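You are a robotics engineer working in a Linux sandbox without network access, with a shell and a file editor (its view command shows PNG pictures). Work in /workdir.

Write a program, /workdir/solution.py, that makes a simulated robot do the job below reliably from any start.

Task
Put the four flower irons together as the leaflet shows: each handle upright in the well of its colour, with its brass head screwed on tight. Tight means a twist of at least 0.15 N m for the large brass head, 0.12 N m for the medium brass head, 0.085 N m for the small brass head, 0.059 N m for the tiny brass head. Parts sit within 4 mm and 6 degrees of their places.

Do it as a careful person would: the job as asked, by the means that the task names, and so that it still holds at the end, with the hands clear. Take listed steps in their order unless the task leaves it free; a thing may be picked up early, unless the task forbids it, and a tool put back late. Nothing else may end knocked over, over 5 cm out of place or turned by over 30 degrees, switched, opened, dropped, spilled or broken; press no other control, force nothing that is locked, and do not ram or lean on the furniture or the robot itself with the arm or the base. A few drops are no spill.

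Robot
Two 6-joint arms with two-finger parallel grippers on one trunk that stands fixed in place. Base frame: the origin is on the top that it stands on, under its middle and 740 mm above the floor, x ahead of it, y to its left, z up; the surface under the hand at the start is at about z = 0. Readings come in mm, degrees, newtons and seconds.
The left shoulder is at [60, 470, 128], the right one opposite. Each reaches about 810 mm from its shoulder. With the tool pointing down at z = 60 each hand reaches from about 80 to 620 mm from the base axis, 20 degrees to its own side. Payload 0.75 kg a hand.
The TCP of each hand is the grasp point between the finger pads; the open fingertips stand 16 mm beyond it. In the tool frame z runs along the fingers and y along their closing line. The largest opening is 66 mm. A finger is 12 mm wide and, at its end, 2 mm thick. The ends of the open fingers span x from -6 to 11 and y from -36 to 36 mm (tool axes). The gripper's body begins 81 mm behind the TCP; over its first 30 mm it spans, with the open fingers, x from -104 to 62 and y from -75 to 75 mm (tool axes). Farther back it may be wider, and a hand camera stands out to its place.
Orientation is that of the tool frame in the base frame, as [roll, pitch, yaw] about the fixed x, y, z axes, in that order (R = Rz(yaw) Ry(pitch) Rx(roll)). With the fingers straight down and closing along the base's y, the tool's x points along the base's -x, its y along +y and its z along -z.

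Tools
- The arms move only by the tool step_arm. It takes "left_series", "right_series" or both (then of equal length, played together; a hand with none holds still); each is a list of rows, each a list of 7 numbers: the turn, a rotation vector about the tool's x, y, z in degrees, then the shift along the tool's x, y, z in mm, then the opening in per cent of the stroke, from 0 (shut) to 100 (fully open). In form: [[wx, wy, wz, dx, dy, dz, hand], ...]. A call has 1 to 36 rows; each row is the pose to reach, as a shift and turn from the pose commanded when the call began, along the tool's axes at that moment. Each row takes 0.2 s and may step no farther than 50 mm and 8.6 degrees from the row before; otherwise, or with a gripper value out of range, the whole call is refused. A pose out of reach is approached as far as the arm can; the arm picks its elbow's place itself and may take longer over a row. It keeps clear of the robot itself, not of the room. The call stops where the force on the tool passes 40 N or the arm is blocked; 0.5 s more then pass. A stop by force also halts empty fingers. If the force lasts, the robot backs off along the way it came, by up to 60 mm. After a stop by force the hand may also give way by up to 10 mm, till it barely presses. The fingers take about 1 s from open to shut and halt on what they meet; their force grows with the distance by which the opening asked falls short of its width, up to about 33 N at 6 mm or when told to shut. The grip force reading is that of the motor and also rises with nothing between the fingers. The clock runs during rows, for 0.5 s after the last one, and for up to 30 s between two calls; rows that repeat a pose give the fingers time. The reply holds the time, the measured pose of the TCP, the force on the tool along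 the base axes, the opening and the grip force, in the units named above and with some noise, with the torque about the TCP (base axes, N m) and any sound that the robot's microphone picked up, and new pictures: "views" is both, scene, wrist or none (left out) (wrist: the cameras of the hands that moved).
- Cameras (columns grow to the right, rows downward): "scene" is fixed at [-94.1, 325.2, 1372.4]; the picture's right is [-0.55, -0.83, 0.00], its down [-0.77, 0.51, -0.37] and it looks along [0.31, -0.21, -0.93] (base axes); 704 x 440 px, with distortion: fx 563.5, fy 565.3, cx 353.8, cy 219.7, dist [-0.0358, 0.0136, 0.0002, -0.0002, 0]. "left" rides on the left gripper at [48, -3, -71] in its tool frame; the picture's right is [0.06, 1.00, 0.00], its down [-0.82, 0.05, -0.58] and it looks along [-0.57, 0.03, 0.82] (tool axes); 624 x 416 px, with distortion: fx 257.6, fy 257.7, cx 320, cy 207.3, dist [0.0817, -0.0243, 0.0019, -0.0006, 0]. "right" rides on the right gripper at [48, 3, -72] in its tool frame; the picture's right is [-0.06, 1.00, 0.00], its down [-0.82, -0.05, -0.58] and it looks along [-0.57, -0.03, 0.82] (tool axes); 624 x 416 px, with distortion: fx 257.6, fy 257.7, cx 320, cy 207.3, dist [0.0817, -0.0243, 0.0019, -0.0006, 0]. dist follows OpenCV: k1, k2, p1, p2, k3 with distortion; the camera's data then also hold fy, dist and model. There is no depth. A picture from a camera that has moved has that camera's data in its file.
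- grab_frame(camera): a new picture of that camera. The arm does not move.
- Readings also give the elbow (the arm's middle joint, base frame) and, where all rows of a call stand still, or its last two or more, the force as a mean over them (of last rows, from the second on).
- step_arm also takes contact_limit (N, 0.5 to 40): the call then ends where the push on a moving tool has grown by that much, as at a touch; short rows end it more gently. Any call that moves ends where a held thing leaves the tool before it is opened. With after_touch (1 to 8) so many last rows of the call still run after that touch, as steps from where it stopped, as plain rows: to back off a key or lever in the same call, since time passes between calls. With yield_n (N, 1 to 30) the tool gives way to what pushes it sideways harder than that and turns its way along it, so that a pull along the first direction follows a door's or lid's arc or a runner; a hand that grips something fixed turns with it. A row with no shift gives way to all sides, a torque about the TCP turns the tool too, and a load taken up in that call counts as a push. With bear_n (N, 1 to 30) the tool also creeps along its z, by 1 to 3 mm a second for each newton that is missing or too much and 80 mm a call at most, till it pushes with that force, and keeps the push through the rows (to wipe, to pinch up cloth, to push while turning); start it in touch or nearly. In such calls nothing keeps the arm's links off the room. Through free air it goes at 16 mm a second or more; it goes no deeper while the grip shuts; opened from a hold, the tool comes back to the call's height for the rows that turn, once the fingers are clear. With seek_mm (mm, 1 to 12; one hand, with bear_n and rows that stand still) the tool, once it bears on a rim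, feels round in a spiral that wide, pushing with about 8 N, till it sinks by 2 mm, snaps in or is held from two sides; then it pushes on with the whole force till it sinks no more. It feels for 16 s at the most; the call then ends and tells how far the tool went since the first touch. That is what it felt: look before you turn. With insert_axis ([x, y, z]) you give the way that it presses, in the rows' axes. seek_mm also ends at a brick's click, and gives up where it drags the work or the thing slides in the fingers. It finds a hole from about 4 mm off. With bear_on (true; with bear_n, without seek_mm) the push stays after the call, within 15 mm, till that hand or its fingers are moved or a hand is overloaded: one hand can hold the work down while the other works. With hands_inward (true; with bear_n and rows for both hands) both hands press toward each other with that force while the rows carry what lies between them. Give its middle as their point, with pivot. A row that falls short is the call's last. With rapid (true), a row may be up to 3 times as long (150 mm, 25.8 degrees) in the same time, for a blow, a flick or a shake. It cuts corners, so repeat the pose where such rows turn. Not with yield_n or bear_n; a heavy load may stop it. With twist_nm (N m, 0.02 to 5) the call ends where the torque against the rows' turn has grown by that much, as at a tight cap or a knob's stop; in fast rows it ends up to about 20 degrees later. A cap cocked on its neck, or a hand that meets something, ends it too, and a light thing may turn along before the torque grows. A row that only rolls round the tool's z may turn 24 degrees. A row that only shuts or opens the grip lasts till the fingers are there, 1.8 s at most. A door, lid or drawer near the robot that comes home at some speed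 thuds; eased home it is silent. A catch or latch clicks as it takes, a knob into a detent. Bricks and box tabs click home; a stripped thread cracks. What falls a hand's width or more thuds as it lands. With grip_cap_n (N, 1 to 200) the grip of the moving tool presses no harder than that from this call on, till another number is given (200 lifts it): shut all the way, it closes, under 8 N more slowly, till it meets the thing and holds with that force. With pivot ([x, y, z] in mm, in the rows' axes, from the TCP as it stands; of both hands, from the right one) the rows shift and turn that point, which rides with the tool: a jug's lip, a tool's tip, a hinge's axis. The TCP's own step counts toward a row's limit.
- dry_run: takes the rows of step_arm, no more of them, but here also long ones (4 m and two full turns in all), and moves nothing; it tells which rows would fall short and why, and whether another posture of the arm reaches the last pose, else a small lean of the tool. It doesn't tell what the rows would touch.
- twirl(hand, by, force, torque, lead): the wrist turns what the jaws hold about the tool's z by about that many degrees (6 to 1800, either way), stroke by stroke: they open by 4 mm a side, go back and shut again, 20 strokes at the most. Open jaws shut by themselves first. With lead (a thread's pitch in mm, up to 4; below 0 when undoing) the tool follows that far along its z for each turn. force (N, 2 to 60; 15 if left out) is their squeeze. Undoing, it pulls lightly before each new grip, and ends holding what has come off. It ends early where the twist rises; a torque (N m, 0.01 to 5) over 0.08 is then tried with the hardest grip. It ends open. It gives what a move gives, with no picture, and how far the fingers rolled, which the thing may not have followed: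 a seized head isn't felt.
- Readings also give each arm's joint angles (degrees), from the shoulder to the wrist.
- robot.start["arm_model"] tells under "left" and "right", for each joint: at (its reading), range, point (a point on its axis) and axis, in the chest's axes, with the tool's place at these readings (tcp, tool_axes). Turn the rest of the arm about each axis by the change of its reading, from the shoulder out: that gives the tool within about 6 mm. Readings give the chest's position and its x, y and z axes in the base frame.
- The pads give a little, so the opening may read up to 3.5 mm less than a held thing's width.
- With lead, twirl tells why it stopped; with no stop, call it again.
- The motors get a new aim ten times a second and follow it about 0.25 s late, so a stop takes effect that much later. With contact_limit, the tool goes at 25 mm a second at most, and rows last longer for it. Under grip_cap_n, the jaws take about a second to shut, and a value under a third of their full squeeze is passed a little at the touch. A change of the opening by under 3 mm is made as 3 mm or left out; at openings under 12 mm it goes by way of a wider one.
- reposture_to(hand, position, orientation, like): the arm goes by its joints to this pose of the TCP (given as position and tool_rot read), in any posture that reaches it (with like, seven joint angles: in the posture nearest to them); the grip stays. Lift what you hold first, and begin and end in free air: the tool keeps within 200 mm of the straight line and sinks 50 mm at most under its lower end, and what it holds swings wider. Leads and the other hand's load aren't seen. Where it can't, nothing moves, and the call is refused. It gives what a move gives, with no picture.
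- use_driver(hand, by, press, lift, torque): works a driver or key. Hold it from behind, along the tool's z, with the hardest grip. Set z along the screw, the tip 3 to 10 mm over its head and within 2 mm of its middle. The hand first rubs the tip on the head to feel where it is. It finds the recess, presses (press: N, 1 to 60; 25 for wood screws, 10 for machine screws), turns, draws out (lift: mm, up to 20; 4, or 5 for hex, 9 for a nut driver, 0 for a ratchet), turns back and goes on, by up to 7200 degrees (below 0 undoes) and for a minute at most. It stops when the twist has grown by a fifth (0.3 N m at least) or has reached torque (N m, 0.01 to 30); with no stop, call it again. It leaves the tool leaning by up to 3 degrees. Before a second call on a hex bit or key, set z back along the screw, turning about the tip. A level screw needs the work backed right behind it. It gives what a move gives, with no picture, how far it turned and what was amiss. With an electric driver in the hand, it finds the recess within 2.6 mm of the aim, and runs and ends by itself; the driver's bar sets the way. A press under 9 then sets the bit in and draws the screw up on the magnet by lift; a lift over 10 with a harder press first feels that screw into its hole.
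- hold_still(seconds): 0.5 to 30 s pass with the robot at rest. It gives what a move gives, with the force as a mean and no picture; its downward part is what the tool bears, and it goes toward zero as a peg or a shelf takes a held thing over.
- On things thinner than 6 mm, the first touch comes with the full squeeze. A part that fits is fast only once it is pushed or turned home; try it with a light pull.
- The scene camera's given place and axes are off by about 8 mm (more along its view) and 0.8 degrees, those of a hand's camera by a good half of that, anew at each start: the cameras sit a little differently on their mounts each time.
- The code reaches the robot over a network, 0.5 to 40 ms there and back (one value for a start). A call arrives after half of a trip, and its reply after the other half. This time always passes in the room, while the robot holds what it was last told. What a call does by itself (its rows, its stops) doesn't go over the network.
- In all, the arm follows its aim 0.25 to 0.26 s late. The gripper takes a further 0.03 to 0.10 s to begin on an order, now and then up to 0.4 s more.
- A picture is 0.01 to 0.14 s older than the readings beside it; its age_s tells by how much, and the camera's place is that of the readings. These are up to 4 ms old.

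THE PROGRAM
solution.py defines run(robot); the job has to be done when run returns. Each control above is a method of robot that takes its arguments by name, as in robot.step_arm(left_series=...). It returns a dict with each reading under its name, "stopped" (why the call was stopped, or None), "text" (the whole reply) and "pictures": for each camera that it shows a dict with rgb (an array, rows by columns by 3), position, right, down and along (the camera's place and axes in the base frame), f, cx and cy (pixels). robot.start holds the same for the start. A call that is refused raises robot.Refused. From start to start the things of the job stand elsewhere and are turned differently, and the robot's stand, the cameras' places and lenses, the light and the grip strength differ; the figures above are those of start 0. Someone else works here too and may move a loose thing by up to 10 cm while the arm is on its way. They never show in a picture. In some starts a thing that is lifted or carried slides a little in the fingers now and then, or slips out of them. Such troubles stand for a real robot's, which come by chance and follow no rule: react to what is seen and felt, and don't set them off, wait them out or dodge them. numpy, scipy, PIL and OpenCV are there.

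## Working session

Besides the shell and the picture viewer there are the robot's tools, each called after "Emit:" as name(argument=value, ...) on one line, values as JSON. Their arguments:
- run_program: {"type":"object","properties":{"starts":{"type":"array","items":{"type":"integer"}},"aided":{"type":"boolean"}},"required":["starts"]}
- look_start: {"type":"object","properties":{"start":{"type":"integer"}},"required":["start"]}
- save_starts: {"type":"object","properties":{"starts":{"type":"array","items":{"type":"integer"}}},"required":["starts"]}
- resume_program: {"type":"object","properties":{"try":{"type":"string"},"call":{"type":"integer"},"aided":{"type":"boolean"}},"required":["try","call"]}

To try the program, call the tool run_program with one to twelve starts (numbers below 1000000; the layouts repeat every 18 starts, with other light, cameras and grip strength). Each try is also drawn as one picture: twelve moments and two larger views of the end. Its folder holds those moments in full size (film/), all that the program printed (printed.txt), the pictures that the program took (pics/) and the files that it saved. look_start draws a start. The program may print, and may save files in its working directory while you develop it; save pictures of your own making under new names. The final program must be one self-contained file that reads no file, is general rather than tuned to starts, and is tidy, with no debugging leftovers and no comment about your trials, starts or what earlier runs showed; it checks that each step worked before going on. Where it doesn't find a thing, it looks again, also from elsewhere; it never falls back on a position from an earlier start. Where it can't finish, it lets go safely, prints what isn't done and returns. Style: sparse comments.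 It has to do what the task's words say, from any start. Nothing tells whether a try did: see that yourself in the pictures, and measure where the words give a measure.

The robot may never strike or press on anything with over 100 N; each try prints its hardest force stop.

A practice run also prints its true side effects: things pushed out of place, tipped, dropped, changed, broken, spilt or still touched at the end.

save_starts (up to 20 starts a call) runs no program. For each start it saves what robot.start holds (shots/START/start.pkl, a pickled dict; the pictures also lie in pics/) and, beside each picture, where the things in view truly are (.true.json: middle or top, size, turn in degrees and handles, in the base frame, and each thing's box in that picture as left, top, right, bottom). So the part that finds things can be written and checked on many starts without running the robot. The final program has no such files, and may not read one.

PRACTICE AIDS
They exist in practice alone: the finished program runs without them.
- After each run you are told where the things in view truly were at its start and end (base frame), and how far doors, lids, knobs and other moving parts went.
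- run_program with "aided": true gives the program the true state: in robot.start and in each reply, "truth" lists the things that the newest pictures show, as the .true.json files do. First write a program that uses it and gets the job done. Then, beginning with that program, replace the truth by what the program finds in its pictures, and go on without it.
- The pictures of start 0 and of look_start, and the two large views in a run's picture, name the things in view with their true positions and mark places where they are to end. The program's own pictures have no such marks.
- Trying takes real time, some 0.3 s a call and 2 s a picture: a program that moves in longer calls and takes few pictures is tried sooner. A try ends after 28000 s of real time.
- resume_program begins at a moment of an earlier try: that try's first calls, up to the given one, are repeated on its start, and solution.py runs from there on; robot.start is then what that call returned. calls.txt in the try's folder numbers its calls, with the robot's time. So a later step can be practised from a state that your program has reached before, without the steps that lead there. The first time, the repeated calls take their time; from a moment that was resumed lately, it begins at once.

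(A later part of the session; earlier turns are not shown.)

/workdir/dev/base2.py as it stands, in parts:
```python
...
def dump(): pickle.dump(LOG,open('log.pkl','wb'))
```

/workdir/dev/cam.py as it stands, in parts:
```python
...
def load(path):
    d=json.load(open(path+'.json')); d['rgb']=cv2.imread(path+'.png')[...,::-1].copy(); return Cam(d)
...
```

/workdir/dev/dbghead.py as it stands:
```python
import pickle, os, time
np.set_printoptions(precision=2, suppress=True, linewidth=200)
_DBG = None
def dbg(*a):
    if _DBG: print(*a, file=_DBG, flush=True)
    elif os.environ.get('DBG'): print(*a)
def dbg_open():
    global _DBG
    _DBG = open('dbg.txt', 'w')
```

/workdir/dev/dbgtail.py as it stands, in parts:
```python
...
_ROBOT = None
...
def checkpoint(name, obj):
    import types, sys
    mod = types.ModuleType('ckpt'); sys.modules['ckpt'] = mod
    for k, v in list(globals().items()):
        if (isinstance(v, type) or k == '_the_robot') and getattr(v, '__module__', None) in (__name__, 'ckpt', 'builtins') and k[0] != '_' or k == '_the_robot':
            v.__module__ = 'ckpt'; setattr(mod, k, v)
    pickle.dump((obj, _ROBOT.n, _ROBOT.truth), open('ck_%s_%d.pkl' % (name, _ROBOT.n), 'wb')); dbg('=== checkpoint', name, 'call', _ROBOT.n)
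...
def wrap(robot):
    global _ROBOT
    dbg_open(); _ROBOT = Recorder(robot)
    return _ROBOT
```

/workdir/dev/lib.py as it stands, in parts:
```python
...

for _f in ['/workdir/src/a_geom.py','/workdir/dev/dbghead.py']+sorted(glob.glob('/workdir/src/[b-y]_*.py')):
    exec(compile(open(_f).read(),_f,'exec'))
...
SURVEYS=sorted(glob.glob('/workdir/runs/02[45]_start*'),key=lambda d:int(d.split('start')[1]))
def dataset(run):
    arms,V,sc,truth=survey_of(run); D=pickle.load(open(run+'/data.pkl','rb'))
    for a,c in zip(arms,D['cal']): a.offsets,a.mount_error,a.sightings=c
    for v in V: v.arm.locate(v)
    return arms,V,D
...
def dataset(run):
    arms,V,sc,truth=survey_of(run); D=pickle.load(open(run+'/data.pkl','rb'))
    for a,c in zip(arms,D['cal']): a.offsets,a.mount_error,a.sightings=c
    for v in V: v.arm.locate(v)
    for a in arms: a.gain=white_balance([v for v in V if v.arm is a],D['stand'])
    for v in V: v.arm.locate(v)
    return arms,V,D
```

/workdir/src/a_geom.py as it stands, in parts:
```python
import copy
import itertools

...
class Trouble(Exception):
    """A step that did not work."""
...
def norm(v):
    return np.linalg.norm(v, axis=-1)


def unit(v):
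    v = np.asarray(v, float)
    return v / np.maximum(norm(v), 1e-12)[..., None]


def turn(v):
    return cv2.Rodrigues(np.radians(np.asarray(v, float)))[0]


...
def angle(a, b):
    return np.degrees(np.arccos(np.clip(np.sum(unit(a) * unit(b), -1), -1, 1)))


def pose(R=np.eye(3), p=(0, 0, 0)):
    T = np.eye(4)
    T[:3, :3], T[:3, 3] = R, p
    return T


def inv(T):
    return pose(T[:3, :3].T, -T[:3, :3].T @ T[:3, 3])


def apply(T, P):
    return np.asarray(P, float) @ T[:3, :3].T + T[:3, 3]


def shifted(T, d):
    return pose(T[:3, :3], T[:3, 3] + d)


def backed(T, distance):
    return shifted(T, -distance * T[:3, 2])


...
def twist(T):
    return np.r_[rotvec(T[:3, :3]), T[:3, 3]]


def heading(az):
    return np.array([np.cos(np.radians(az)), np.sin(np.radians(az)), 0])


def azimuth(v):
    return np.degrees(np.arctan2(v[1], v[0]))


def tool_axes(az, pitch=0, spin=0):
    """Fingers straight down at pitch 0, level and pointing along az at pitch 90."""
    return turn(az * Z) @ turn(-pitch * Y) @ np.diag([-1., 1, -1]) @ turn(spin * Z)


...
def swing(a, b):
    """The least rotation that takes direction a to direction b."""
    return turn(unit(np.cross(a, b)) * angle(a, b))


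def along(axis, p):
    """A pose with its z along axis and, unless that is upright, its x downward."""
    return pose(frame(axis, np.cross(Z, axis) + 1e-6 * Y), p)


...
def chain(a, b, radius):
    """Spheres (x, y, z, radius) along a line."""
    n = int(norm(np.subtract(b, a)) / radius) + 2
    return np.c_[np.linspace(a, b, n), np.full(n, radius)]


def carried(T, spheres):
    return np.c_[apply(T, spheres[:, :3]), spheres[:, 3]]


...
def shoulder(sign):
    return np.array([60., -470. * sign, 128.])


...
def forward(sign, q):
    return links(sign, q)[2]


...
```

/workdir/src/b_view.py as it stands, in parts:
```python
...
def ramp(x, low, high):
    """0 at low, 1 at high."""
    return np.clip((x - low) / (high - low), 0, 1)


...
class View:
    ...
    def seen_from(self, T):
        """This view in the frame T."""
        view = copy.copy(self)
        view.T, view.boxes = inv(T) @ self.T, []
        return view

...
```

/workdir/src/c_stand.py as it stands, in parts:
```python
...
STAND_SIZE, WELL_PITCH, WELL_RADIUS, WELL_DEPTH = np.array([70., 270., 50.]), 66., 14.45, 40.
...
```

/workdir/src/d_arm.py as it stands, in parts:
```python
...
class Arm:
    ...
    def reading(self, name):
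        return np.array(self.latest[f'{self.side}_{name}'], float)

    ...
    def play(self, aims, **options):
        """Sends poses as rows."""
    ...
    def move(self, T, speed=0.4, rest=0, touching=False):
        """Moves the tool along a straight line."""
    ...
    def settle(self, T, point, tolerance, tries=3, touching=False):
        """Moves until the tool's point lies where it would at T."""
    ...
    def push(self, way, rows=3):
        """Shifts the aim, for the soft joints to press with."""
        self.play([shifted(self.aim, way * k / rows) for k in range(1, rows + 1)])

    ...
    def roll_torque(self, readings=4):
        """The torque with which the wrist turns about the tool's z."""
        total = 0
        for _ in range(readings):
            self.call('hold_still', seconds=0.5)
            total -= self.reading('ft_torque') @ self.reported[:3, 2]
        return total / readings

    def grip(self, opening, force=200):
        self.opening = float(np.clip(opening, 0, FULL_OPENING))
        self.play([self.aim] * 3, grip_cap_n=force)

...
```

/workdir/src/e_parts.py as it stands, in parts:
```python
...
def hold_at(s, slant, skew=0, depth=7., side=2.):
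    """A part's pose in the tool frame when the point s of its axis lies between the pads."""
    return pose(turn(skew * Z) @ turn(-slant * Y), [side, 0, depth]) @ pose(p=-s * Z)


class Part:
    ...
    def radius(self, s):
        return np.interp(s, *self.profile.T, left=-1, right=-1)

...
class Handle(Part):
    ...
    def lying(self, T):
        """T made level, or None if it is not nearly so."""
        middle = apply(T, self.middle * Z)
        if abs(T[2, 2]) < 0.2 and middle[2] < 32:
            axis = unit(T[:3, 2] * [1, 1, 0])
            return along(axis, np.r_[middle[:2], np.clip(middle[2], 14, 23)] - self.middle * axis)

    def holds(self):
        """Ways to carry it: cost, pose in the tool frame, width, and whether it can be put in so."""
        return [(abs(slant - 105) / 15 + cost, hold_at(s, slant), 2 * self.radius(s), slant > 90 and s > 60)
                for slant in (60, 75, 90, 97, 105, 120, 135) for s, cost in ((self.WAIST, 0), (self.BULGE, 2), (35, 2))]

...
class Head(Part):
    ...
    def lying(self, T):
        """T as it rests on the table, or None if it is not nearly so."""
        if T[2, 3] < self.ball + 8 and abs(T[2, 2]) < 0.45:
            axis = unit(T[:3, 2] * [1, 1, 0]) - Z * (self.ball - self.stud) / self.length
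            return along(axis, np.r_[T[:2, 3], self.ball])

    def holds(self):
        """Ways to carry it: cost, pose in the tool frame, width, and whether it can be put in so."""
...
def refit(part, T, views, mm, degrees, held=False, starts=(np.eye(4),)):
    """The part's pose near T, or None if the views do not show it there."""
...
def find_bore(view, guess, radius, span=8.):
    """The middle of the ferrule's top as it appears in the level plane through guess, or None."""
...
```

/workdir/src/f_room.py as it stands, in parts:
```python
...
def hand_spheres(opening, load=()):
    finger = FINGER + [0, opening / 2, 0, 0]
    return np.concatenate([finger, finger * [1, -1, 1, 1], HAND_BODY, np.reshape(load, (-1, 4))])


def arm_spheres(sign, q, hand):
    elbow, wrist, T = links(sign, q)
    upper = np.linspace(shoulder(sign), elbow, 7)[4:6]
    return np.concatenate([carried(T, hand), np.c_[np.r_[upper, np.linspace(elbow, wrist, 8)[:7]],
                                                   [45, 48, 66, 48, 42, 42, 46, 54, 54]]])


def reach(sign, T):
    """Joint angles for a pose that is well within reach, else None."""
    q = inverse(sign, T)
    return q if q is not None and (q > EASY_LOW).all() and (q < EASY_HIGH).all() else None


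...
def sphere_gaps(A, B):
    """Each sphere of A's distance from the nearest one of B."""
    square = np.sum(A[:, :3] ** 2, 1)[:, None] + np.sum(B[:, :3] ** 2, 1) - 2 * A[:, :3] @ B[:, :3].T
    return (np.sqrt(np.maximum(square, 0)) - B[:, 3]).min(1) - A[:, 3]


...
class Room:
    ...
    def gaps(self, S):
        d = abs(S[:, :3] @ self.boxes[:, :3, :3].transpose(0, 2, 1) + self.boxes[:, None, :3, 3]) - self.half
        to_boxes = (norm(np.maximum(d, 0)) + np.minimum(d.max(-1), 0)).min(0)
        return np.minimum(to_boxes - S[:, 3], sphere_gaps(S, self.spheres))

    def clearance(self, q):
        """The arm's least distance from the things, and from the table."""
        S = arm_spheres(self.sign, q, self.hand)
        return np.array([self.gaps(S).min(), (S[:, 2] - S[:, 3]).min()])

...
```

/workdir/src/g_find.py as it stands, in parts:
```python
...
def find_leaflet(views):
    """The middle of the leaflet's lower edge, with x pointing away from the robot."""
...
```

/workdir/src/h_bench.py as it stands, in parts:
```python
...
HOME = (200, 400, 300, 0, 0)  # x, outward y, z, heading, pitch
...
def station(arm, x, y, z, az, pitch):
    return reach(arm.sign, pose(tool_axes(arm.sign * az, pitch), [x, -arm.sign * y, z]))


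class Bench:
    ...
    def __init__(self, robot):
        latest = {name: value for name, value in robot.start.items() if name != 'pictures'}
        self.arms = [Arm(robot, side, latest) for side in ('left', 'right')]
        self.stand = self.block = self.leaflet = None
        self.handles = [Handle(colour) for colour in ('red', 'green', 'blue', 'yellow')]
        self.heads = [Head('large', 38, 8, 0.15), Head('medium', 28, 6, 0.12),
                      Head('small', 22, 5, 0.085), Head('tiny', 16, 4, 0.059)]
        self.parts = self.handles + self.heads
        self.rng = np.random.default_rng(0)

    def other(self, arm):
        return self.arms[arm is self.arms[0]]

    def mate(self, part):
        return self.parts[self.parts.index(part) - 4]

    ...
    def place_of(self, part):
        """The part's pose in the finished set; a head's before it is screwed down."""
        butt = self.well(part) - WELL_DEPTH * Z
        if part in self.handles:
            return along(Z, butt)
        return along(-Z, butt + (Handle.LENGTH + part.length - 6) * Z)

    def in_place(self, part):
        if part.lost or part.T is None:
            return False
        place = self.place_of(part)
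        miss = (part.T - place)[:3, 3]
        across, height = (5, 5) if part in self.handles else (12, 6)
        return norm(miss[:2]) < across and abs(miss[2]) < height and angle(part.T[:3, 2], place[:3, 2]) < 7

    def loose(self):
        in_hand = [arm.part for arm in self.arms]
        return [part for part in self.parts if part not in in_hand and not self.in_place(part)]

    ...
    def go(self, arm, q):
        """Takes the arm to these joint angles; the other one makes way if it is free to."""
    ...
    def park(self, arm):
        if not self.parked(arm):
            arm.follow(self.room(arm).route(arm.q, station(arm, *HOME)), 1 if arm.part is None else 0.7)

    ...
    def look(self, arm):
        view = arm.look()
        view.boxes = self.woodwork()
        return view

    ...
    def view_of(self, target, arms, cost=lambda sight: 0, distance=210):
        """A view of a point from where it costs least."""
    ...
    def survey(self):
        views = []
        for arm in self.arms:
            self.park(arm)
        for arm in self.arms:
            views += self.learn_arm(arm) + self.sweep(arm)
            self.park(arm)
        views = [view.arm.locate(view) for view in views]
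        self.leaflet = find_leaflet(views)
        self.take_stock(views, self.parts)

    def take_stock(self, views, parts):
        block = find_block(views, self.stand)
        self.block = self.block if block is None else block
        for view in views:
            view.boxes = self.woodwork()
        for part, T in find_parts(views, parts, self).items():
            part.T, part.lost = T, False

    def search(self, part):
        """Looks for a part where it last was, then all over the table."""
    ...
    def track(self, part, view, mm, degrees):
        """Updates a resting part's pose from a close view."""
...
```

```bash
cd /workdir; cat > src/i_plan.py <<'EOF'


# ------------------------------------------------------------ choosing poses

Option = collections.namedtuple('Option', 'cost arm pose opening spheres', defaults=(None, None))
THREAD_START = 12.  # degrees by which a head is turned to catch the thread
STROKE = 320.


def cheapest(options):
    return min(options, key=lambda option: option.cost, default=None)


def spun(T, degrees):
    return T @ pose(turn(degrees * Z))


def rating(arm, room, poses):
    """The cost of moving through these tool poses, which is infinite if they are out of reach or blocked."""
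    Q = []
    for T in poses:
        Q.append(reach(arm.sign, T))
        if Q[-1] is None or abs(Q[-1] - Q[0]).max() > 70:
            return np.inf
    gap = np.inf
    for q in Q:
        things, table = room.clearance(q)
        gap = min(gap, things)
        if gap < 1 or table < 0.5:
            return np.inf
    return 16 / (gap + 2) + 1.5 * max(map(strain, Q))


def downward(arm, point, back):
    """The most upright pose that points at a point from back mm away, wound back for a stroke, and its tilt."""
    az = azimuth(point - shoulder(arm.sign))
    for tilt in range(0, 19, 2):
        q = reach(arm.sign, backed(pose(tool_axes(az, tilt), point), back))
        if q is not None:
            return forward(arm.sign, np.r_[q[:5], -arm.sign * STROKE / 2]), tilt
    return None, None


class Planner(Bench):
    """Chooses arms and tool poses. Chance enters the costs after a failure, so that a new try differs."""

    restless = 0.

    def lone_room(self, arm, opening, without):
        return self.room(arm, hand_spheres(opening), without, station(self.other(arm), *HOME))

    def offer(self, options, cost, *rest):
        if cost < np.inf:
            options.append(Option(cost + self.restless * self.rng.random(), *rest))

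    def lifted(self, part, G):
        """The tool's pose when it has drawn the part from where it lies or stands."""
        axis = part.T[:3, 2]
        return shifted(G, 65 * (axis * np.sign(axis[2]) if abs(axis[2]) > 0.7 else Z))

    def grasps(self, arm, part, hold, width):
        options = []
        for margin, shallow, cost in ((22, 0, 0), (13, 0, 0.8), (13, 4, 1.6)):
            room = self.lone_room(arm, width + margin, [part])
            for spin in range(0, 360, 12):
                G = backed(spun(part.T, spin) @ inv(hold), shallow)
                if G[2, 2] < -0.15:
                    self.offer(options, cost + 3 * abs(G[2, 1]) + rating(arm, room, [
                        G, backed(G, 25), backed(G, 70), self.lifted(part, G)]), arm, G, width + margin)
        return options

    def placings(self, arm, part, hold, width):
        options, place = [], self.place_of(part)
        room = self.lone_room(arm, width + 20, [part, self.mate(part)] if part in self.heads else [part])
        hand = hand_spheres(width + 20)
        for spin in range(0, 360, 10):
            G = spun(place, spin) @ inv(hold)
            last = spun(place, spin + THREAD_START * (part in self.heads)) @ inv(hold)
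            poses = [G, shifted(G, (40 if part in self.heads else 65) * Z), last, backed(last, 45)]
            cost = rating(arm, room, poses)
            if cost < np.inf:
                S = np.concatenate([arm_spheres(arm.sign, reach(arm.sign, T), hand) for T in poses])
                self.offer(options, cost, arm, G, None, S)
        return options

    def steadyings(self, arm, handle):
        """Ways to hold a handle that stands in its well."""
        options, room = [], self.lone_room(arm, 52, [handle, self.mate(handle)])
        for slant, spin in itertools.product((97, 105, 120, 135), range(0, 360, 12)):
            G = spun(self.place_of(handle), spin) @ inv(hold_at(handle.BULGE, slant))
            cost = abs(slant - 105) / 30 + rating(arm, room, [G, backed(G, 55)])
            if cost < np.inf:
                self.offer(options, cost, arm, G, 52, arm_spheres(arm.sign, reach(arm.sign, G), hand_spheres(30)))
        return options

    def twirlings(self, arm, head):
        options, hand = [], hand_spheres(2 * head.ball + 14)
        G, tilt = downward(arm, head.T[:3, 3], 7)
        if G is not None and tilt <= 10 and downward(arm, head.T[:3, 3], 45)[0] is not None:
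            poses = [spun(G, roll) for roll in np.linspace(0, STROKE, 9)]
            room = self.lone_room(arm, 2 * head.ball + 14, [head, self.mate(head)])
            cost = tilt / 2 + max(rating(arm, room, [T]) for T in poses)
            if cost < np.inf:
                self.offer(options, cost, arm, G, None,
                           np.concatenate([arm_spheres(arm.sign, reach(arm.sign, T), hand) for T in poses]))
        return options

    def team(self, workers, holders, crosswise=0.):
        """The cheapest pair in which the arms keep apart, with its cost; crosswise rates the cameras' angle."""
        best = (np.inf, None, None)
        for a, b in sorted(itertools.product(workers, holders), key=lambda pair: pair[0].cost + pair[1].cost):
            if a.cost + b.cost > best[0]:
                break
            eyes = [unit((apply(o.pose, o.arm.mount[:3, 3]) - b.pose[:3, 3])[:2]) for o in (a, b)]
            cost = a.cost + b.cost + crosswise * (eyes[0] @ eyes[1]) ** 2
            if cost < best[0] and (gap := sphere_gaps(a.spheres, b.spheres).min()) > 8:
                best = min(best, (cost + 10 / gap, a, b), key=lambda pair: pair[0])
        return best

    def direct_grasp(self, part):
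        """The best grasp with which the part can be put straight in its place, or None."""
        options = []
        for arm in self.arms:
            holders = None
            for cost, hold, width, fits in part.holds():
                grasp = cheapest(self.grasps(arm, part, hold, width)) if fits else None
                if grasp is None or options and cost + grasp.cost > cheapest(options).cost - 0.5:
                    continue
                placings = self.placings(arm, part, hold, width)
                if part in self.heads and placings:
                    holders = holders or self.steadyings(self.other(arm), self.mate(part))
                    cost += self.team(placings, holders, 3)[0]
                else:
                    cost += min([placing.cost for placing in placings], default=np.inf)
                self.offer(options, cost + grasp.cost, *grasp[1:])
        return cheapest(options)

    def any_grasp(self, part):
        return cheapest(grasp._replace(cost=grasp.cost + cost) for arm in self.arms
                        for cost, hold, width, _ in part.holds() for grasp in self.grasps(arm, part, hold, width))

    def free_spot(self, arm):
        """A tool pose that lays the held part on the open table; steeply only if it must."""
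        part, room = arm.part, self.lone_room(arm, arm.width + 14, [])
        favourite = np.array([300, 200 if part in self.handles else -220])
        for slope in (0, 25, 50):
            options = []
            for az in range(0, 360, 30):
                T = part.lying(along(heading(az), part.girth * Z))
                if slope:
                    axis = turn(az * Z) @ turn(slope * Y) @ X
                    T = along(axis, (3 - part.length * axis[2]) * Z)
                G = min((spun(T, spin) @ inv(arm.hold) for spin in range(0, 360, 6)), key=lambda G: G[2, 2])
                for spot in itertools.product(range(150, 460, 50), range(-440, 441, 55), [1]):
                    gap = room.gaps(carried(shifted(T, spot), part.spheres)).min()
                    cost = 60 / max(gap, 1) + norm(spot[:2] - favourite) / 200 + 4 * ramp(norm(spot[:2] - self.rack), 220, 160)
                    if gap > 22 and (not options or cost < cheapest(options).cost):
                        P = shifted(G, spot)
                        self.offer(options, cost + rating(arm, room, [P, backed(P, 45), shifted(P, 70 * Z)]), arm, P)
            if options:
                return cheapest(options).pose
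        raise Trouble(f'there is no room to lay the {part.name} down')
EOF
cat > src/j_job.py <<'EOF'


# ------------------------------------------------------------------- the job

class Job(Planner):

    # ---- taking and letting go

    def pick(self, part, grasp):
        arm, G = grasp.arm, grasp.pose
        hold = inv(G) @ part.T
        dbg('# pick', part.name, arm.side, 'cost', grasp.cost, 'axis', hold[:3, 2], 'tool z', G[:3, 2], grasp.opening)  #DBG
        self.park(self.other(arm))
        arm.grip(grasp.opening)
        self.go(arm, reach(arm.sign, backed(G, 70)))
        for back, mm, tolerance, tries in ((25, 10, 4, 1), (0, 4, 2, 3)):
            self.track(part, self.look(arm), mm, 8)
            change = twist(inv(G) @ part.T @ inv(hold))
            if norm(change[:3]) > 15 or norm(change[3:]) > 16:
                raise Trouble(f'the {part.name} has moved')
            G = part.T @ inv(hold)
            arm.settle(backed(G, back), np.zeros(3), tolerance, tries, touching=back == 0)
        arm.grip(0)
        if arm.width < 3:
            part.lost = True
            raise Trouble(f'the fingers missed the {part.name}')
        up = self.lifted(part, arm.T)
        arm.part, arm.hold, part.T = part, shifted(inv(arm.T) @ part.T, [0, 0, 0]), None
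        arm.hold[1, 3] -= apply(arm.hold, apply(inv(hold), [2, 0, 7]) * Z)[1]
        arm.move(up, 0.3)
        self.check_hold(arm)
        return arm

    def check_hold(self, arm):
        """Sees how the part sits in the fingers now. Returns the view."""
        if arm.width < 3:
            raise Trouble(f'the {arm.part.name} has slipped out')
        view = self.look(arm)
        pivots = [pose(turn(a * Y), [2, 0, 7]) @ pose(p=[-2, 0, -7]) for a in (0, -20, 20)]
        hold = refit(arm.part, arm.hold, [view.seen_from(view.tool)], np.array([4, 0.7, 4]), np.array([12, 3, 12]), True, pivots)
        if hold is not None:
            arm.hold = pose(swing(arm.hold[:3, 2], hold[:3, 2]) @ arm.hold[:3, :3], hold[:3, 3])
        dbg('    hold', arm.hold[:3, 3], arm.hold[:3, 2], 'slant', np.degrees(np.arctan2(-arm.hold[0, 2], arm.hold[2, 2])), 'w', arm.width, hold is not None)  #DBG
        return view

    def let_go(self, arm, margin=20, back=45):
        if arm.part is not None and arm.part.T is None:
            arm.part.T = arm.T @ arm.hold
        arm.grip(arm.width + margin)
        arm.part = None
        arm.move(backed(arm.T, back))

    def lay_down(self, arm):
        G = self.free_spot(arm)
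        dbg('# lay down', arm.part.name, G[:3, 3])  #DBG
        self.go(arm, reach(arm.sign, shifted(G, 70 * Z)))
        arm.move(shifted(G, 15 * Z))
        arm.settle(G, np.zeros(3), 3, 2, touching=True)
        arm.push(-4 * Z)
        self.let_go(arm, 14)

    def shift_aside(self, part):
        grasp = self.any_grasp(part)
        if grasp is None:
            part.lost = True
            raise Trouble(f'the {part.name} cannot be reached')
        self.lay_down(self.pick(part, grasp))

    def fetch(self, part):
        """Takes a part up so that it can be put in its place. Returns the arm."""
        for _ in range(3):
            if part.lost:
                self.search(part)
            grasp = self.direct_grasp(part)
            if grasp is not None:
                return self.pick(part, grasp)
            self.shift_aside(part)
        raise Trouble(f'no grasp suits the {part.name}')

    def aimed(self, arm, G, s, target):
        """G, changed so that the held part is upright with the point s of its axis at target."""
        R = swing(G[:3, :3] @ arm.hold[:3, 2], self.place_of(arm.part)[:3, 2]) @ G[:3, :3]
        return pose(R, target - R @ apply(arm.hold, s * Z))

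    def steady(self, handle, option):
        """Holds a handle in its well."""
        arm, hold = option.arm, inv(option.pose) @ self.place_of(handle)
        dbg('# steady', handle.name, arm.side, 'cost', option.cost, 'tool z', option.pose[:3, 2])  #DBG
        arm.grip(option.opening)
        self.go(arm, reach(arm.sign, backed(option.pose, 55)))
        seen = refit(handle, self.place_of(handle), [self.look(arm)], 4, 2)
        if seen is None:
            handle.lost = True
            raise Trouble(f'the {handle.name} is not in its well')
        miss = (seen - self.place_of(handle))[:3] @ [0, 0, handle.BULGE, 1]
        arm.settle(shifted(option.pose, np.clip(miss, -7, 7)), np.zeros(3), 3, 2)
        arm.grip(0)
        if abs(arm.width - 2 * handle.radius(handle.BULGE)) > 6:
            raise Trouble(f'the fingers missed the {handle.name}')
        arm.part, arm.hold = handle, hold

    # ---- a handle into its well

    def place_handle(self, handle):
        well, butt = self.well(handle), np.zeros(3)
        for part in self.loose():
            if part is not handle and part.T is not None and sphere_gaps(
                    carried(part.T, part.spheres), chain(well, well + 40 * Z, WELL_RADIUS)).min() < 2:
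                self.shift_aside(part)
        arm = self.fetch(handle)
        placing = cheapest(self.placings(arm, handle, arm.hold, arm.width))
        if placing is None:
            raise Trouble(f'the {handle.name} sits badly in the fingers')
        G, watcher = placing.pose, self.other(arm)
        dbg('# insert', 'cost', placing.cost, 'tool z', G[:3, 2])  #DBG
        self.go(arm, reach(arm.sign, shifted(G, 65 * Z)))
        self.check_hold(arm)
        arm.move(self.aimed(arm, G, 0, well + 14 * Z), rest=1)
        view = self.view_of(well + 35 * Z, [watcher], lambda sight: 3 * (1 - abs(sight @ G[:3, 1])), 190)
        for attempt in range(8):
            seen = refit(handle, arm.T @ arm.hold, [view], 4, 5)
            if seen is not None:
                arm.hold = inv(arm.T) @ seen
            target = well + 3 * min(attempt // 2, 1) * heading(137 * attempt)
            dbg('    butt', apply(arm.T, arm.hold[:3, 3]) - well, (arm.T @ arm.hold)[:3, 2])  #DBG
            arm.settle(self.aimed(arm, G, 0, target + 7 * Z), arm.hold[:3, 3], np.array([2, 2, 4]))
            arm.move(self.aimed(arm, G, 0, target - 16 * Z), 0.25, touching=True)
            dbg('    butt', apply(arm.T, arm.hold[:3, 3]) - well)  #DBG
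            if apply(arm.T, arm.hold[:3, 3])[2] < well[2] - 8:
                break
            arm.move(self.aimed(arm, G, 0, well + 14 * Z), 0.25, rest=1)
            self.check_hold(arm)
            view = self.look(watcher)
        else:
            raise Trouble(f'the {handle.name} does not go into its well')
        arm.move(self.aimed(arm, G, 0, well - WELL_DEPTH * Z), 0.25, touching=True)
        arm.push(-5 * Z)
        dbg('    butt', apply(arm.T, arm.hold[:3, 3]) - well)  #DBG
        self.let_go(arm)
        self.confirm(handle, self.look(watcher))

    def confirm(self, part, view):
        """Checks in a view that the part is in its place."""
        place = self.place_of(part)
        part.T = refit(part, place, [view], np.array([2.5, 2.5, 5]), 2.5)
        part.lost = part.T is None
        dbg('# confirm', part.name, None if part.lost else ((part.T - place)[:3, 3], angle(part.T[:3, 2], place[:3, 2])))  #DBG
        if not self.in_place(part):
            part.T, part.lost = place, True
            raise Trouble(f'the {part.name} is not in its place')

    # ---- a head onto its handle

    def set_head(self, head):
        handle = self.mate(head)
        arm = self.fetch(head)
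        holder = self.other(arm)
        _, placing, holding = self.team(self.placings(arm, head, arm.hold, arm.width), self.steadyings(holder, handle), 3)
        if placing is None:
            raise Trouble(f'the {head.name} sits badly in the fingers')
        G, bore = placing.pose, apply(handle.T, handle.LENGTH * Z)
        dbg('# set', 'cost', placing.cost, 'tool z', G[:3, 2])  #DBG
        self.steady(handle, holding)
        self.go(arm, reach(arm.sign, shifted(G, 40 * Z)))
        self.check_hold(arm)
        checkpoint('over', (self, head, G, bore))  #DBG
        self.find_thread(arm, G, bore)
        self.let_go(arm)
        self.let_go(holder, 24, 55)
        self.confirm(head, self.look(arm))

    def find_thread(self, arm, G, bore):
        head, misses = arm.part, 0
        for _ in range(24):
            arm.settle(self.aimed(arm, G, head.length, bore + 12 * Z), apply(arm.hold, head.length * Z), 4, 2)
            before, bore = bore, self.gauge(arm, bore)
            if abs(arm.width - 2 * head.ball) > 5:
                raise Trouble(f'the {head.name} has shifted in the fingers')
            if norm(bore - before) < 5:
                if self.peck(arm, G, bore + min(0.3 * max(misses - 2, 0), 2.5) * heading(137 * misses)):
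                    return
                misses += 1
        raise Trouble(f'the {head.name} does not go into its handle')

    def gauge(self, arm, bore):
        """Where the handle's bore is for the arm that holds the head, as both hands' cameras see it."""
        head, handle = arm.part, self.mate(arm.part)
        above, below = self.check_hold(arm), self.look(self.other(arm))
        T = arm.T @ arm.hold
        tip = apply(T, head.length * Z)
        clues = [(row, tip - bore) for row in np.diag([1 / 4, 1 / 4, 1 / 2])]
        seen = find_bore(above, bore, head.stud + 0.3)
        if seen is not None:
            side = unit(np.cross(Z, seen - above.eye))
            clues += [(side / 0.4, tip - seen), (unit(np.cross(side, seen - above.eye)) / 0.8, tip - seen)]
        stem, body = refit(head, T, [below], 4, 2, True), refit(handle, handle.T, [below], 4, 2, True)
        if stem is not None and body is not None:
            clues.append((unit(np.cross(Z, bore - below.eye)) / 0.5,
                          apply(stem, head.length * Z) - apply(body, handle.LENGTH * Z)))
        offset = np.linalg.lstsq([row for row, _ in clues], [row @ d for row, d in clues], rcond=None)[0]
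        dbg('#   gauge', offset, 'bore', tip - offset, 'clues', len(clues), np.array([row @ (d - offset) for row, d in clues]), 'axis', T[:3, 2], true_offset(head, handle, T))  #DBG
        return tip - offset

    def peck(self, arm, G, bore):
        """Tries the stud in the bore and turns it on a little. Returns whether it then holds against a pull."""
        tip = apply(arm.hold, arm.part.length * Z)

        def height():
            dbg('#      tip', apply(arm.T, tip) - bore, 'F', arm.reading('wrist_force'))  #DBG
            return apply(arm.T, tip)[2] - bore[2]

        arm.settle(self.aimed(arm, G, arm.part.length, bore + 3 * Z), tip, np.array([0.9, 0.9, 3]), 3, touching=True)
        arm.push(-(height() + 9) * Z)
        for roll in (3, -6, 3):
            if height() > -4 or roll == 3 and False:
                arm.roll(roll)
        arm.push(-4 * Z)
        height()  #DBG
        pivot = pose(p=apply(arm.reported, tip))
        arm.play([pivot @ pose(turn(-THREAD_START * k / 4 * Z)) @ inv(pivot) @ arm.aim for k in (1, 2, 3, 4)])
        low, start = height(), arm.T
        arm.move(shifted(start, 16 * Z), 0.25, touching=True)
        if height() - low > 8:
            return False
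        arm.move(start, 0.25, touching=True)
        return True

    # ---- screwing a head tight

    def tighten(self, head):
        handle = self.mate(head)
        _, twirling, holding = min((self.team(self.twirlings(arm, head), self.steadyings(self.other(arm), handle))
                                    for arm in self.arms), key=lambda team: team[0])
        if twirling is None:
            raise Trouble(f'the {head.name} cannot be reached from above')
        arm, opening = twirling.arm, 2 * head.ball + 14
        dbg('# tighten', head.name, arm.side, 'cost', twirling.cost, 'tool z', twirling.pose[:3, 2])  #DBG
        self.steady(handle, holding)
        arm.grip(opening)
        self.go(arm, reach(arm.sign, downward(arm, head.T[:3, 3], 45)[0]))
        ball = refit(head, head.T, [self.look(arm)], np.array([6, 6, 1.5]), 2)
        if ball is None or (G := downward(arm, ball[:3, 3], 7)[0]) is None:
            head.lost = True
            raise Trouble(f'the {head.name} is not on its handle')
        turned, tight = 0, 0
        for stroke in range(9):
            arm.settle(G, 7 * Z, np.array([1.5, 1.5, 3]))
            arm.roll(20)
            idle = arm.roll_torque()
            arm.grip(0, 26 if stroke < 6 else 200)
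            if abs(arm.width - 2 * head.ball) > 5:
                raise Trouble(f'the fingers missed the {head.name}')
            for part in (1, 2, 3):
                arm.roll(100)
                twist_now = arm.roll_torque() - idle
                tight += twist_now > 1.3 * head.tight
                dbg('#    stroke', stroke, part, 'idle', idle, 'twist', twist_now, 'lag', twist(inv(arm.reported) @ arm.aim)[2], 'w', arm.width, arm.T[:3, 3], true_turn(self, arm, head, handle))  #DBG
                if tight >= 2:
                    break
            arm.grip(opening)
            if tight >= 2:
                break
            arm.roll(-160)
            arm.roll(-160)
        else:
            raise Trouble(f'the {head.name} does not come tight')
        head.tightened = True
        arm.move(backed(arm.T, 20) if False else spun(downward(arm, ball[:3, 3], 45)[0], 20 + 100 * part))
        self.let_go(holding.arm, 24, 55)

    # ---- the whole job

    def free_hands(self):
        """Lets go of whatever the hands hold, without dropping it, and parks them."""
        for arm in sorted(self.arms, key=lambda arm: arm.part in self.handles):
            if arm.part is not None and not arm.anchored and arm.width < 3:
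                arm.part.T, arm.part.lost = shifted(arm.T @ arm.hold, -arm.T[2, 3] * Z), True
                arm.part = None
            if arm.part is not None and not arm.anchored:
                self.lay_down(arm)
            elif arm.anchored or (self.room(arm).clearance(arm.q) < [12, 40]).any():
                self.let_go(arm, 18)
        for arm in self.arms:
            self.park(arm)

    def next_step(self, handle):
        """Does the next step for one iron. Returns False when there is none."""
        head = self.mate(handle)
        checkpoint('step', self)  #DBG
        if handle.lost:
            self.search(handle)
        elif not self.in_place(handle):
            self.place_handle(handle)
        elif head.lost:
            self.search(head)
        elif not self.in_place(head):
            head.tightened = False
            self.set_head(head)
        elif not head.tightened:
            self.tighten(head)
        else:
            return False
        return True

    def assemble(self, handle, refused):
        failures = 0
        while failures < 8:
            try:
                if failures:
                    self.free_hands()
                while self.next_step(handle):
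                    pass
                return
            except (Trouble, refused) as trouble:
                failures += 1
                self.restless = 0.4 * failures
                print('Trouble:', trouble)
                dbg('# TROUBLE', trouble)  #DBG

    def work(self, refused):
        for handle in self.handles:
            self.restless = 0
            self.assemble(handle, refused)
        self.free_hands()
EOF
cat > src/z_run.py <<'EOF'


def run(robot):
    robot = wrap(robot)  #DBG
    job = Job(robot)
    job.survey()
    job.work(robot.Refused)
EOF
cat >> dev/dbgtail.py <<'EOF'
def true_offset(head, handle, T):
    t = _ROBOT.truth if _ROBOT else {}
    a, b = t.get(head.name.replace(' ', ' brass ')), t.get(handle.name.replace(' ', ' iron '))
    if not a or not b: return ''
    d = np.array(a['centre']) + (head.length - 29.25) * T[:3, 2] - np.array(b['centre']) - 66 * Z
    return 'TRUE %s tilts %s %s' % (d, a['tilt'], b['tilt'])
def true_turn(job, arm, head, handle):
    if not _ROBOT.truth: return ''
    arm.look(); t = _ROBOT.truth
    a, b = t.get(head.name.replace(' ', ' brass ')), t.get(handle.name.replace(' ', ' iron '))
    return 'TRUE head %s %s %s handle %s %s %s' % (a['centre'], a['yaw'], a['tilt'], b['centre'], b['yaw'], b['tilt'])
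EOF
python3 - <<'EOF'
s=open('/workdir/src/a_geom.py').read()
s=s.replace("import copy\n","import collections\nimport copy\n",1); open('/workdir/src/a_geom.py','w').write(s)
s=open('/workdir/src/h_bench.py').read()
s=s.replace('''        self.take_stock(views, self.parts)
''','''        self.take_stock(views, self.parts)
        places = [apply(handle.T, 66 * Z)[:2] for handle in self.handles if not handle.lost]
        self.rack = np.mean(places, 0) if places else self.rack
''')
s=s.replace("        self.rng = np.random.default_rng(0)\n","        self.rack, self.rng = np.full(2, 1e4), np.random.default_rng(0)\n")
open('/workdir/src/h_bench.py','w').write(s)
EOF
cat > dev/tplan.py <<'EOF'
exec(open('/workdir/dev/lib.py').read())
import sys
def bench_of(r):
    arms,V,D=dataset(SURVEYS[r]); J=Job.__new__(Job); J.arms=arms; J.stand=D['stand']; J.block=None
    J.handles=[Handle(c) for c in('red','green','blue','yellow')]; J.heads=[Head('large', 38, 8, .15),Head('medium', 28, 6, .12),Head('small', 22, 5, .085),Head('tiny', 16, 4, .059)]
    J.parts=J.handles+J.heads; J.rng=np.random.default_rng(0); J.leaflet=find_leaflet(V); J.take_stock(V,J.parts)
    J.rack=np.mean([apply(h.T,66*Z)[:2] for h in J.handles],0)
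    for p in J.heads:
        if p.T is None: print('not found',p.name); p.T=D['parts'][p.name.split()[0]+'0']; p.lost=False
    for a in arms: a.robot=None
    return J
def cached(r):
    f='/tmp/bench_%d.pkl'%r
    if not os.path.exists(f):
        J=bench_of(r); pickle.dump((J.arms,J.stand,J.block,J.leaflet,J.rack,[p.T for p in J.parts]),open(f,'wb'))
    J=Job.__new__(Job); J.handles=[Handle(c) for c in('red','green','blue','yellow')]; J.heads=[Head('large', 38, 8, .15),Head('medium', 28, 6, .12),Head('small', 22, 5, .085),Head('tiny', 16, 4, .059)]
    J.parts=J.handles+J.heads; J.rng=np.random.default_rng(0)
    J.arms,J.stand,J.block,J.leaflet,J.rack,Ts=pickle.load(open(f,'rb'))
    for p,T in zip(J.parts,Ts): p.T=T; p.lost=False
    return J
def slant(hold): return np.degrees(np.arctan2(-hold[0,2],hold[2,2]))
def plan(J,r):
    for H,h in zip(J.handles,J.heads):
        line='%2d %s'%(r,H.name[0]); t0=time.time()
        for p in (H,h):
            g=J.direct_grasp(p)
            if g is None:
                g=J.any_grasp(p); line+=' | RELOC '+('NONE' if g is None else '%s %.1f'%(g.arm.side[0],g.cost))
                if g is None: p.T=J.place_of(p); continue
                g.arm.part,g.arm.hold,p.T=p,inv(g.pose)@p.T,None; line+=' ax %s'%g.arm.hold[:3,2]
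                try: p.T=J.free_spot(g.arm)@g.arm.hold
                except Trouble: line+=' NOSPOT'; p.T=J.place_of(p); g.arm.part=None; continue
                g.arm.part=None; line+=' to %s'%p.T[:2,3].round(); g=J.direct_grasp(p)
                if g is None: line+=' STILL NONE'; p.T=J.place_of(p); continue
            hold=inv(g.pose)@p.T; line+=' | %s %.1f a%.0f o%.0f t%.0f'%(g.arm.side[0],g.cost,slant(hold),g.opening,np.degrees(np.arcsin(g.pose[2,1])))
            P=J.placings(g.arm,p,hold,2*p.radius(p.middle))
            if p is H: b=cheapest(P); line+=' az%.0f c%.1f'%(azimuth(b.pose[:,2]),b.cost)
            else:
                c,a,b=J.team(P,J.steadyings(J.other(g.arm),H),3)
                line+=' NOTEAM' if a is None else ' az%.0f/%.0f p%.0f c%.1f'%(azimuth(a.pose[:,2]),azimuth(b.pose[:,2]),angle(b.pose[:3,2],-Z),c)
            p.T=J.place_of(p)
        c,a,b=min((J.team(J.twirlings(arm,h),J.steadyings(J.other(arm),H)) for arm in J.arms),key=lambda t:t[0])
        line+=' | NOTWIRL' if a is None else ' | %s tilt%.0f az%.0f p%.0f c%.1f'%(a.arm.side[0],angle(a.pose[:3,2],-Z),azimuth(b.pose[:,2]),angle(b.pose[:3,2],-Z),c)
        print(line,'| %.0fs'%(time.time()-t0),flush=True)
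if __name__=='__main__':
    for r in map(int,sys.argv[1:]): plan(cached(r),r)
EOF
export OMP_NUM_THREADS=1; python3 dev/tplan.py 0
```

```text
 0 r | l 1.5 a105 o43 t-0 az-140 c0.6 | r 1.8 a80 o60 t-0 az100/0 p75 c1.3 | l tilt0 az24 p75 c1.8 | 1s
 0 g | l 1.5 a105 o43 t-0 az-0 c0.7 | r 2.3 a80 o50 t0 az120/12 p75 c2.0 | l tilt0 az36 p83 c2.5 | 1s
 0 b | l 1.1 a105 o43 t0 az10 c0.6 | r 2.9 a80 o44 t0 az120/12 p75 c2.0 | r tilt2 az12 p75 c3.7 | 1s
 0 y | l 1.0 a105 o43 t-0 az-10 c0.8 | r 2.8 a65 o38 t-0 az96/0 p75 c1.8 | r tilt0 az0 p75 c2.7 | 2s
```

```bash
cd /workdir; export OMP_NUM_THREADS=1; sed -i 's/    return 16 \/ (gap + 2) + 1.5 \* max(map(strain, Q))/    return 16 \/ (gap + 2) + 1.5 * max(map(strain, Q)) + abs(Q[0][3]) \/ 120/' src/i_plan.py; python3 dev/tplan.py 1 2 3 4 5 6 7 8 > /tmp/f1.txt 2>&1 & python3 dev/tplan.py 9 10 11 12 13 14 15 16 17 > /tmp/f2.txt 2>&1; wait; cat /tmp/f1.txt /tmp/f2.txt | sed 's/ a105 o43 t-\?0//; s/ t-\?0 / /g; s/ tilt0//; s/ p75//g; s/| [0-9]s//'
```

```text
 1 r | l 2.1 az-140 c1.1 | RELOC r 4.8 ax [-0.98 -0.    0.17] to [ 150. -165.] | r 2.8 a80 o60 az120/-144 c2.6 | l az24 c2.6 
 1 g | l 2.2 az20 c1.3 | r 3.7 a80 o50 az130/24 c3.3 | l az132 c3.4 
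 1 b | l 2.1 az10 c1.4 | RELOC NONE | r tilt2 az12 c4.1 
 1 y | l 1.8 az-10 c1.5 | r 4.6 a20 o38 az124/0 c2.5 | r az0 c3.3 
 2 r | l 2.2 az-140 c1.2 | r 3.0 a80 o60 az140/-132 c2.5 | l az132 c2.7 
 2 g | l 3.1 az-20 c2.2 | r 4.5 a80 o50 az100/-12 c4.2 | l az132 c3.1 
 2 b | l 3.6 a120 o43 az0 c1.3 | RELOC NONE | r az-24 c5.3 
 2 y | l 3.1 a120 o43 az-10 c1.8 | r 6.5 a20 o38 az108/-24 c4.3 | r az-24 c5.2 
 3 r | l 2.4 az-10 c1.4 | r 3.4 a80 o60 t1 az120/-144 c2.6 | l az132 c2.7 
 3 g | l 3.1 az-20 c2.2 | r 4.8 a80 o50 az100/-12 c4.5 | l az144 c3.1 
 3 b | l 6.3 a97 o43 t-12 az-32 c5.0 | l 8.9 a80 o35 t12 az-2/96 c4.3 | r az-24 c5.3 
 3 y | l 3.2 a120 o43 az-10 c1.8 | r 6.4 a20 o38 az104/-24 c4.3 | r az-24 c5.1 
 4 r | l 2.3 az-120 c1.2 | r 4.1 a80 o60 t-12 az112/12 c2.8 | l az24 c2.7 
 4 g | l 2.3 az20 c1.3 | r 3.8 a80 o50 az130/24 c3.3 | l az132 c3.3 
 4 b | l 2.3 az10 c1.5 | r 3.5 a80 o44 az120/12 c3.3 | r az12 c3.7 
 4 y | l 1.9 az-10 c1.5 | r 4.5 a65 o38 az94/0 c3.1 | r az0 c3.3 
 5 r | l 2.2 az-130 c1.2 | r 7.2 a80 o51 t-23 az134/-132 c2.6 | l az36 c2.9 
 5 g | l 3.1 az-20 c2.2 | r 10.1 a95 o41 t-24 az134/24 c5.1 | l az132 c3.1 
 5 b | l 3.0 a120 o43 az0 c1.3 | r 6.2 a80 o44 az90/-24 c5.8 | r az-24 c5.2 
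 5 y | l 3.1 a120 o43 az-10 c1.8 | r 6.4 a20 o38 az108/-24 c4.3 | r az-24 c5.1 
 6 r | l 2.1 az-140 c1.1 | r 3.4 a80 o60 az120/-132 c2.7 | l az48 c3.0 
 6 g | l 2.3 az-0 c1.3 | r 8.5 a95 o50 az120/0 c4.5 | l az36 c3.6 
 6 b | l 2.6 a120 o43 az30 c1.1 | RELOC l 4.9 ax [-0.94 -0.3   0.17] to [150.  -0.] | r 4.8 a80 o44 az100/-12 c4.2 | l az132 c3.0 
 6 y | l 2.7 a120 o43 az10 c1.2 | r 6.4 a20 o38 az108/-24 c4.3 | l tilt4 az132 c4.8 
 7 r | l 2.3 az-10 c1.3 | r 4.2 a80 o60 t-12 az122/-144 c2.6 | l az144 c2.6 
 7 g | l 3.8 a120 o43 az30 c1.7 | r 7.6 a95 o50 t-1 az100/-156 c6.0 | l az144 c3.1 
 7 b | l 9.8 a105 o43 t-36 az-156 c4.6 | r 10.5 a65 o35 az120/-156 c6.0 | r az-156 c6.3 
 7 y | l 5.9 a120 o50 az-20 c2.4 | r 10.0 a20 o38 az144/-24 p60 c8.1 | NOTWIRL 
not found tiny head
 8 r | l 2.2 az-140 c1.2 | r 7.4 a80 o51 t24 az136/-132 c2.4 | l az36 c2.9 
 8 g | l 3.1 az-20 c2.1 | r 9.1 a65 o41 t11 az118/24 c4.8 | l az24 p83 c3.3 
 8 b | l 3.2 a120 o43 az0 c1.2 | r 6.0 a80 o44 az90/-24 c5.6 | r az-24 c5.0 
 8 y | l 3.1 a120 o43 az-10 c1.8 | r 6.8 a20 o38 az106/-24 c4.7 | r az-24 c5.5 
not found small head
 9 r | l 2.2 az20 c1.3 | RELOC l 5.3 ax [-0.81 -0.56  0.17] to [150. -55.] | r 3.1 a80 o60 az114/12 c2.7 | l az36 c3.0 
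 9 g | l 2.2 az0 c1.3 | r 4.5 a80 o50 az110/0 c3.7 | l az36 c3.5 
 9 b | l 3.2 az30 c1.8 | r 7.2 a65 o35 t13 az128/36 c3.6 | l az24 c3.2 
 9 y | l 4.1 a120 o43 az10 c1.1 | r 6.2 a20 o38 az106/-24 c4.1 | r az-24 c4.9 
10 r | l 2.2 az30 c1.2 | r 4.9 a80 o60 t11 az118/12 c2.8 | l az24 c2.6 
10 g | l 2.2 az20 c1.3 | r 4.6 a80 o50 az130/24 c3.3 | l az12 c3.5 
10 b | l 1.7 az10 c1.3 | r 4.0 a80 o44 az120/12 c3.3 | r tilt2 az12 c4.3 
10 y | l 1.8 az-10 c1.5 | r 4.6 a65 o38 az100/0 c3.2 | r az0 c3.3 
11 r | l 2.2 az-140 c1.1 | r 3.2 a80 o60 az120/-132 c2.8 | l az24 c2.6 
11 g | l 2.2 az20 c1.3 | RELOC r 7.9 ax [0.98 0.   0.17] to [ 200. -165.] | r 3.6 a80 o50 az132/24 c3.4 | l az132 c3.4 
11 b | l 1.8 az10 c1.3 | r 3.9 a80 o44 az120/12 c3.3 | r tilt2 az12 c4.4 
11 y | l 1.8 az0 c1.5 | r 4.6 a65 o38 az100/0 c3.2 | r az0 c3.3 
12 r | l 2.1 az-140 c1.1 | r 3.0 a80 o60 az120/-132 c2.7 | l az24 c2.6 
12 g | l 2.3 az20 c1.3 | r 4.1 a80 o50 az130/24 c3.4 | l az132 c3.4 
12 b | l 1.6 az10 c1.3 | l 8.3 a65 o35 az20/120 c3.3 | r tilt2 az12 c4.4 
12 y | l 1.8 az0 c1.5 | r 4.7 a65 o38 az100/0 c3.2 | r az0 c3.3 
13 r | l 2.1 az-140 c1.1 | l 8.6 a80 o51 t24 az-94/0 c2.7 | l az24 c2.6 
13 g | l 2.2 az10 c1.3 | r 3.8 a80 o50 az120/12 c3.4 | l tilt4 az24 p83 c6.2 
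13 b | l 1.9 az-0 c1.5 | r 3.8 a80 o44 az110/0 c3.6 | r az0 c3.3 
13 y | l 2.3 az-10 c2.0 | r 5.2 a20 o38 az112/-12 c3.1 | r az-12 c3.9 
14 r | l 2.2 az-130 c1.2 | RELOC r 6.9 ax [ 0.98 -0.    0.17] to [ 350. -275.] | r 2.8 a80 o60 az136/-120 c2.6 | l az132 c2.7 
14 g | l 3.1 az-20 c2.1 | r 5.7 a80 o50 az100/-12 c5.1 | l az132 c3.1 
14 b | l 2.9 a120 o43 az-0 c1.2 | r 5.7 a80 o44 az90/-24 c5.4 | r az-24 c4.8 
14 y | l 3.1 a120 o43 az-10 c1.7 | r 7.5 a20 o38 az154/-12 p60 c5.6 | r az-24 c6.5 
15 r | l 2.1 az-140 c1.2 | r 2.8 a80 o60 t1 az120/-144 c2.4 | l az120 c3.2 
15 g | l 2.2 az-0 c1.3 | r 4.3 a80 o50 az110/0 c3.7 | l az132 c3.2 
15 b | l 2.6 az-20 c2.1 | r 7.4 a80 o35 az100/-12 c4.2 | l az144 c2.9 
15 y | l 3.9 a135 o43 az20 c1.0 | r 7.0 a20 o38 az108/-24 c4.9 | l az132 c2.8 
16 r | l 2.3 az-140 c1.3 | r 10.2 a65 o51 t-23 az134/-132 c2.3 | l az132 c2.7 
16 g | l 3.0 az-20 c2.1 | r 5.8 a80 o50 az100/-12 c5.2 | l az144 c3.1 
16 b | l 3.1 a120 o43 az0 c1.3 | r 7.1 a80 o44 az90/-24 c5.7 | r az-24 c5.1 
16 y | l 3.8 a120 o43 az-10 c1.8 | r 6.7 a20 o38 az104/-24 c4.5 | r az-24 c5.4 
17 r | l 2.1 az-140 c1.1 | r 2.9 a80 o60 t1 az120/-144 c2.6 | l az24 c2.7 
17 g | l 2.2 az20 c1.3 | r 3.6 a80 o50 az130/24 c3.3 | l az132 c3.4 
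17 b | l 2.0 az-10 c1.6 | r 5.6 a80 o44 t7 az118/12 c3.3 | r az12 c4.0 
17 y | l 1.8 az-10 c1.5 | r 4.6 a65 o38 az100/0 c3.1 | r az0 c3.3 
```

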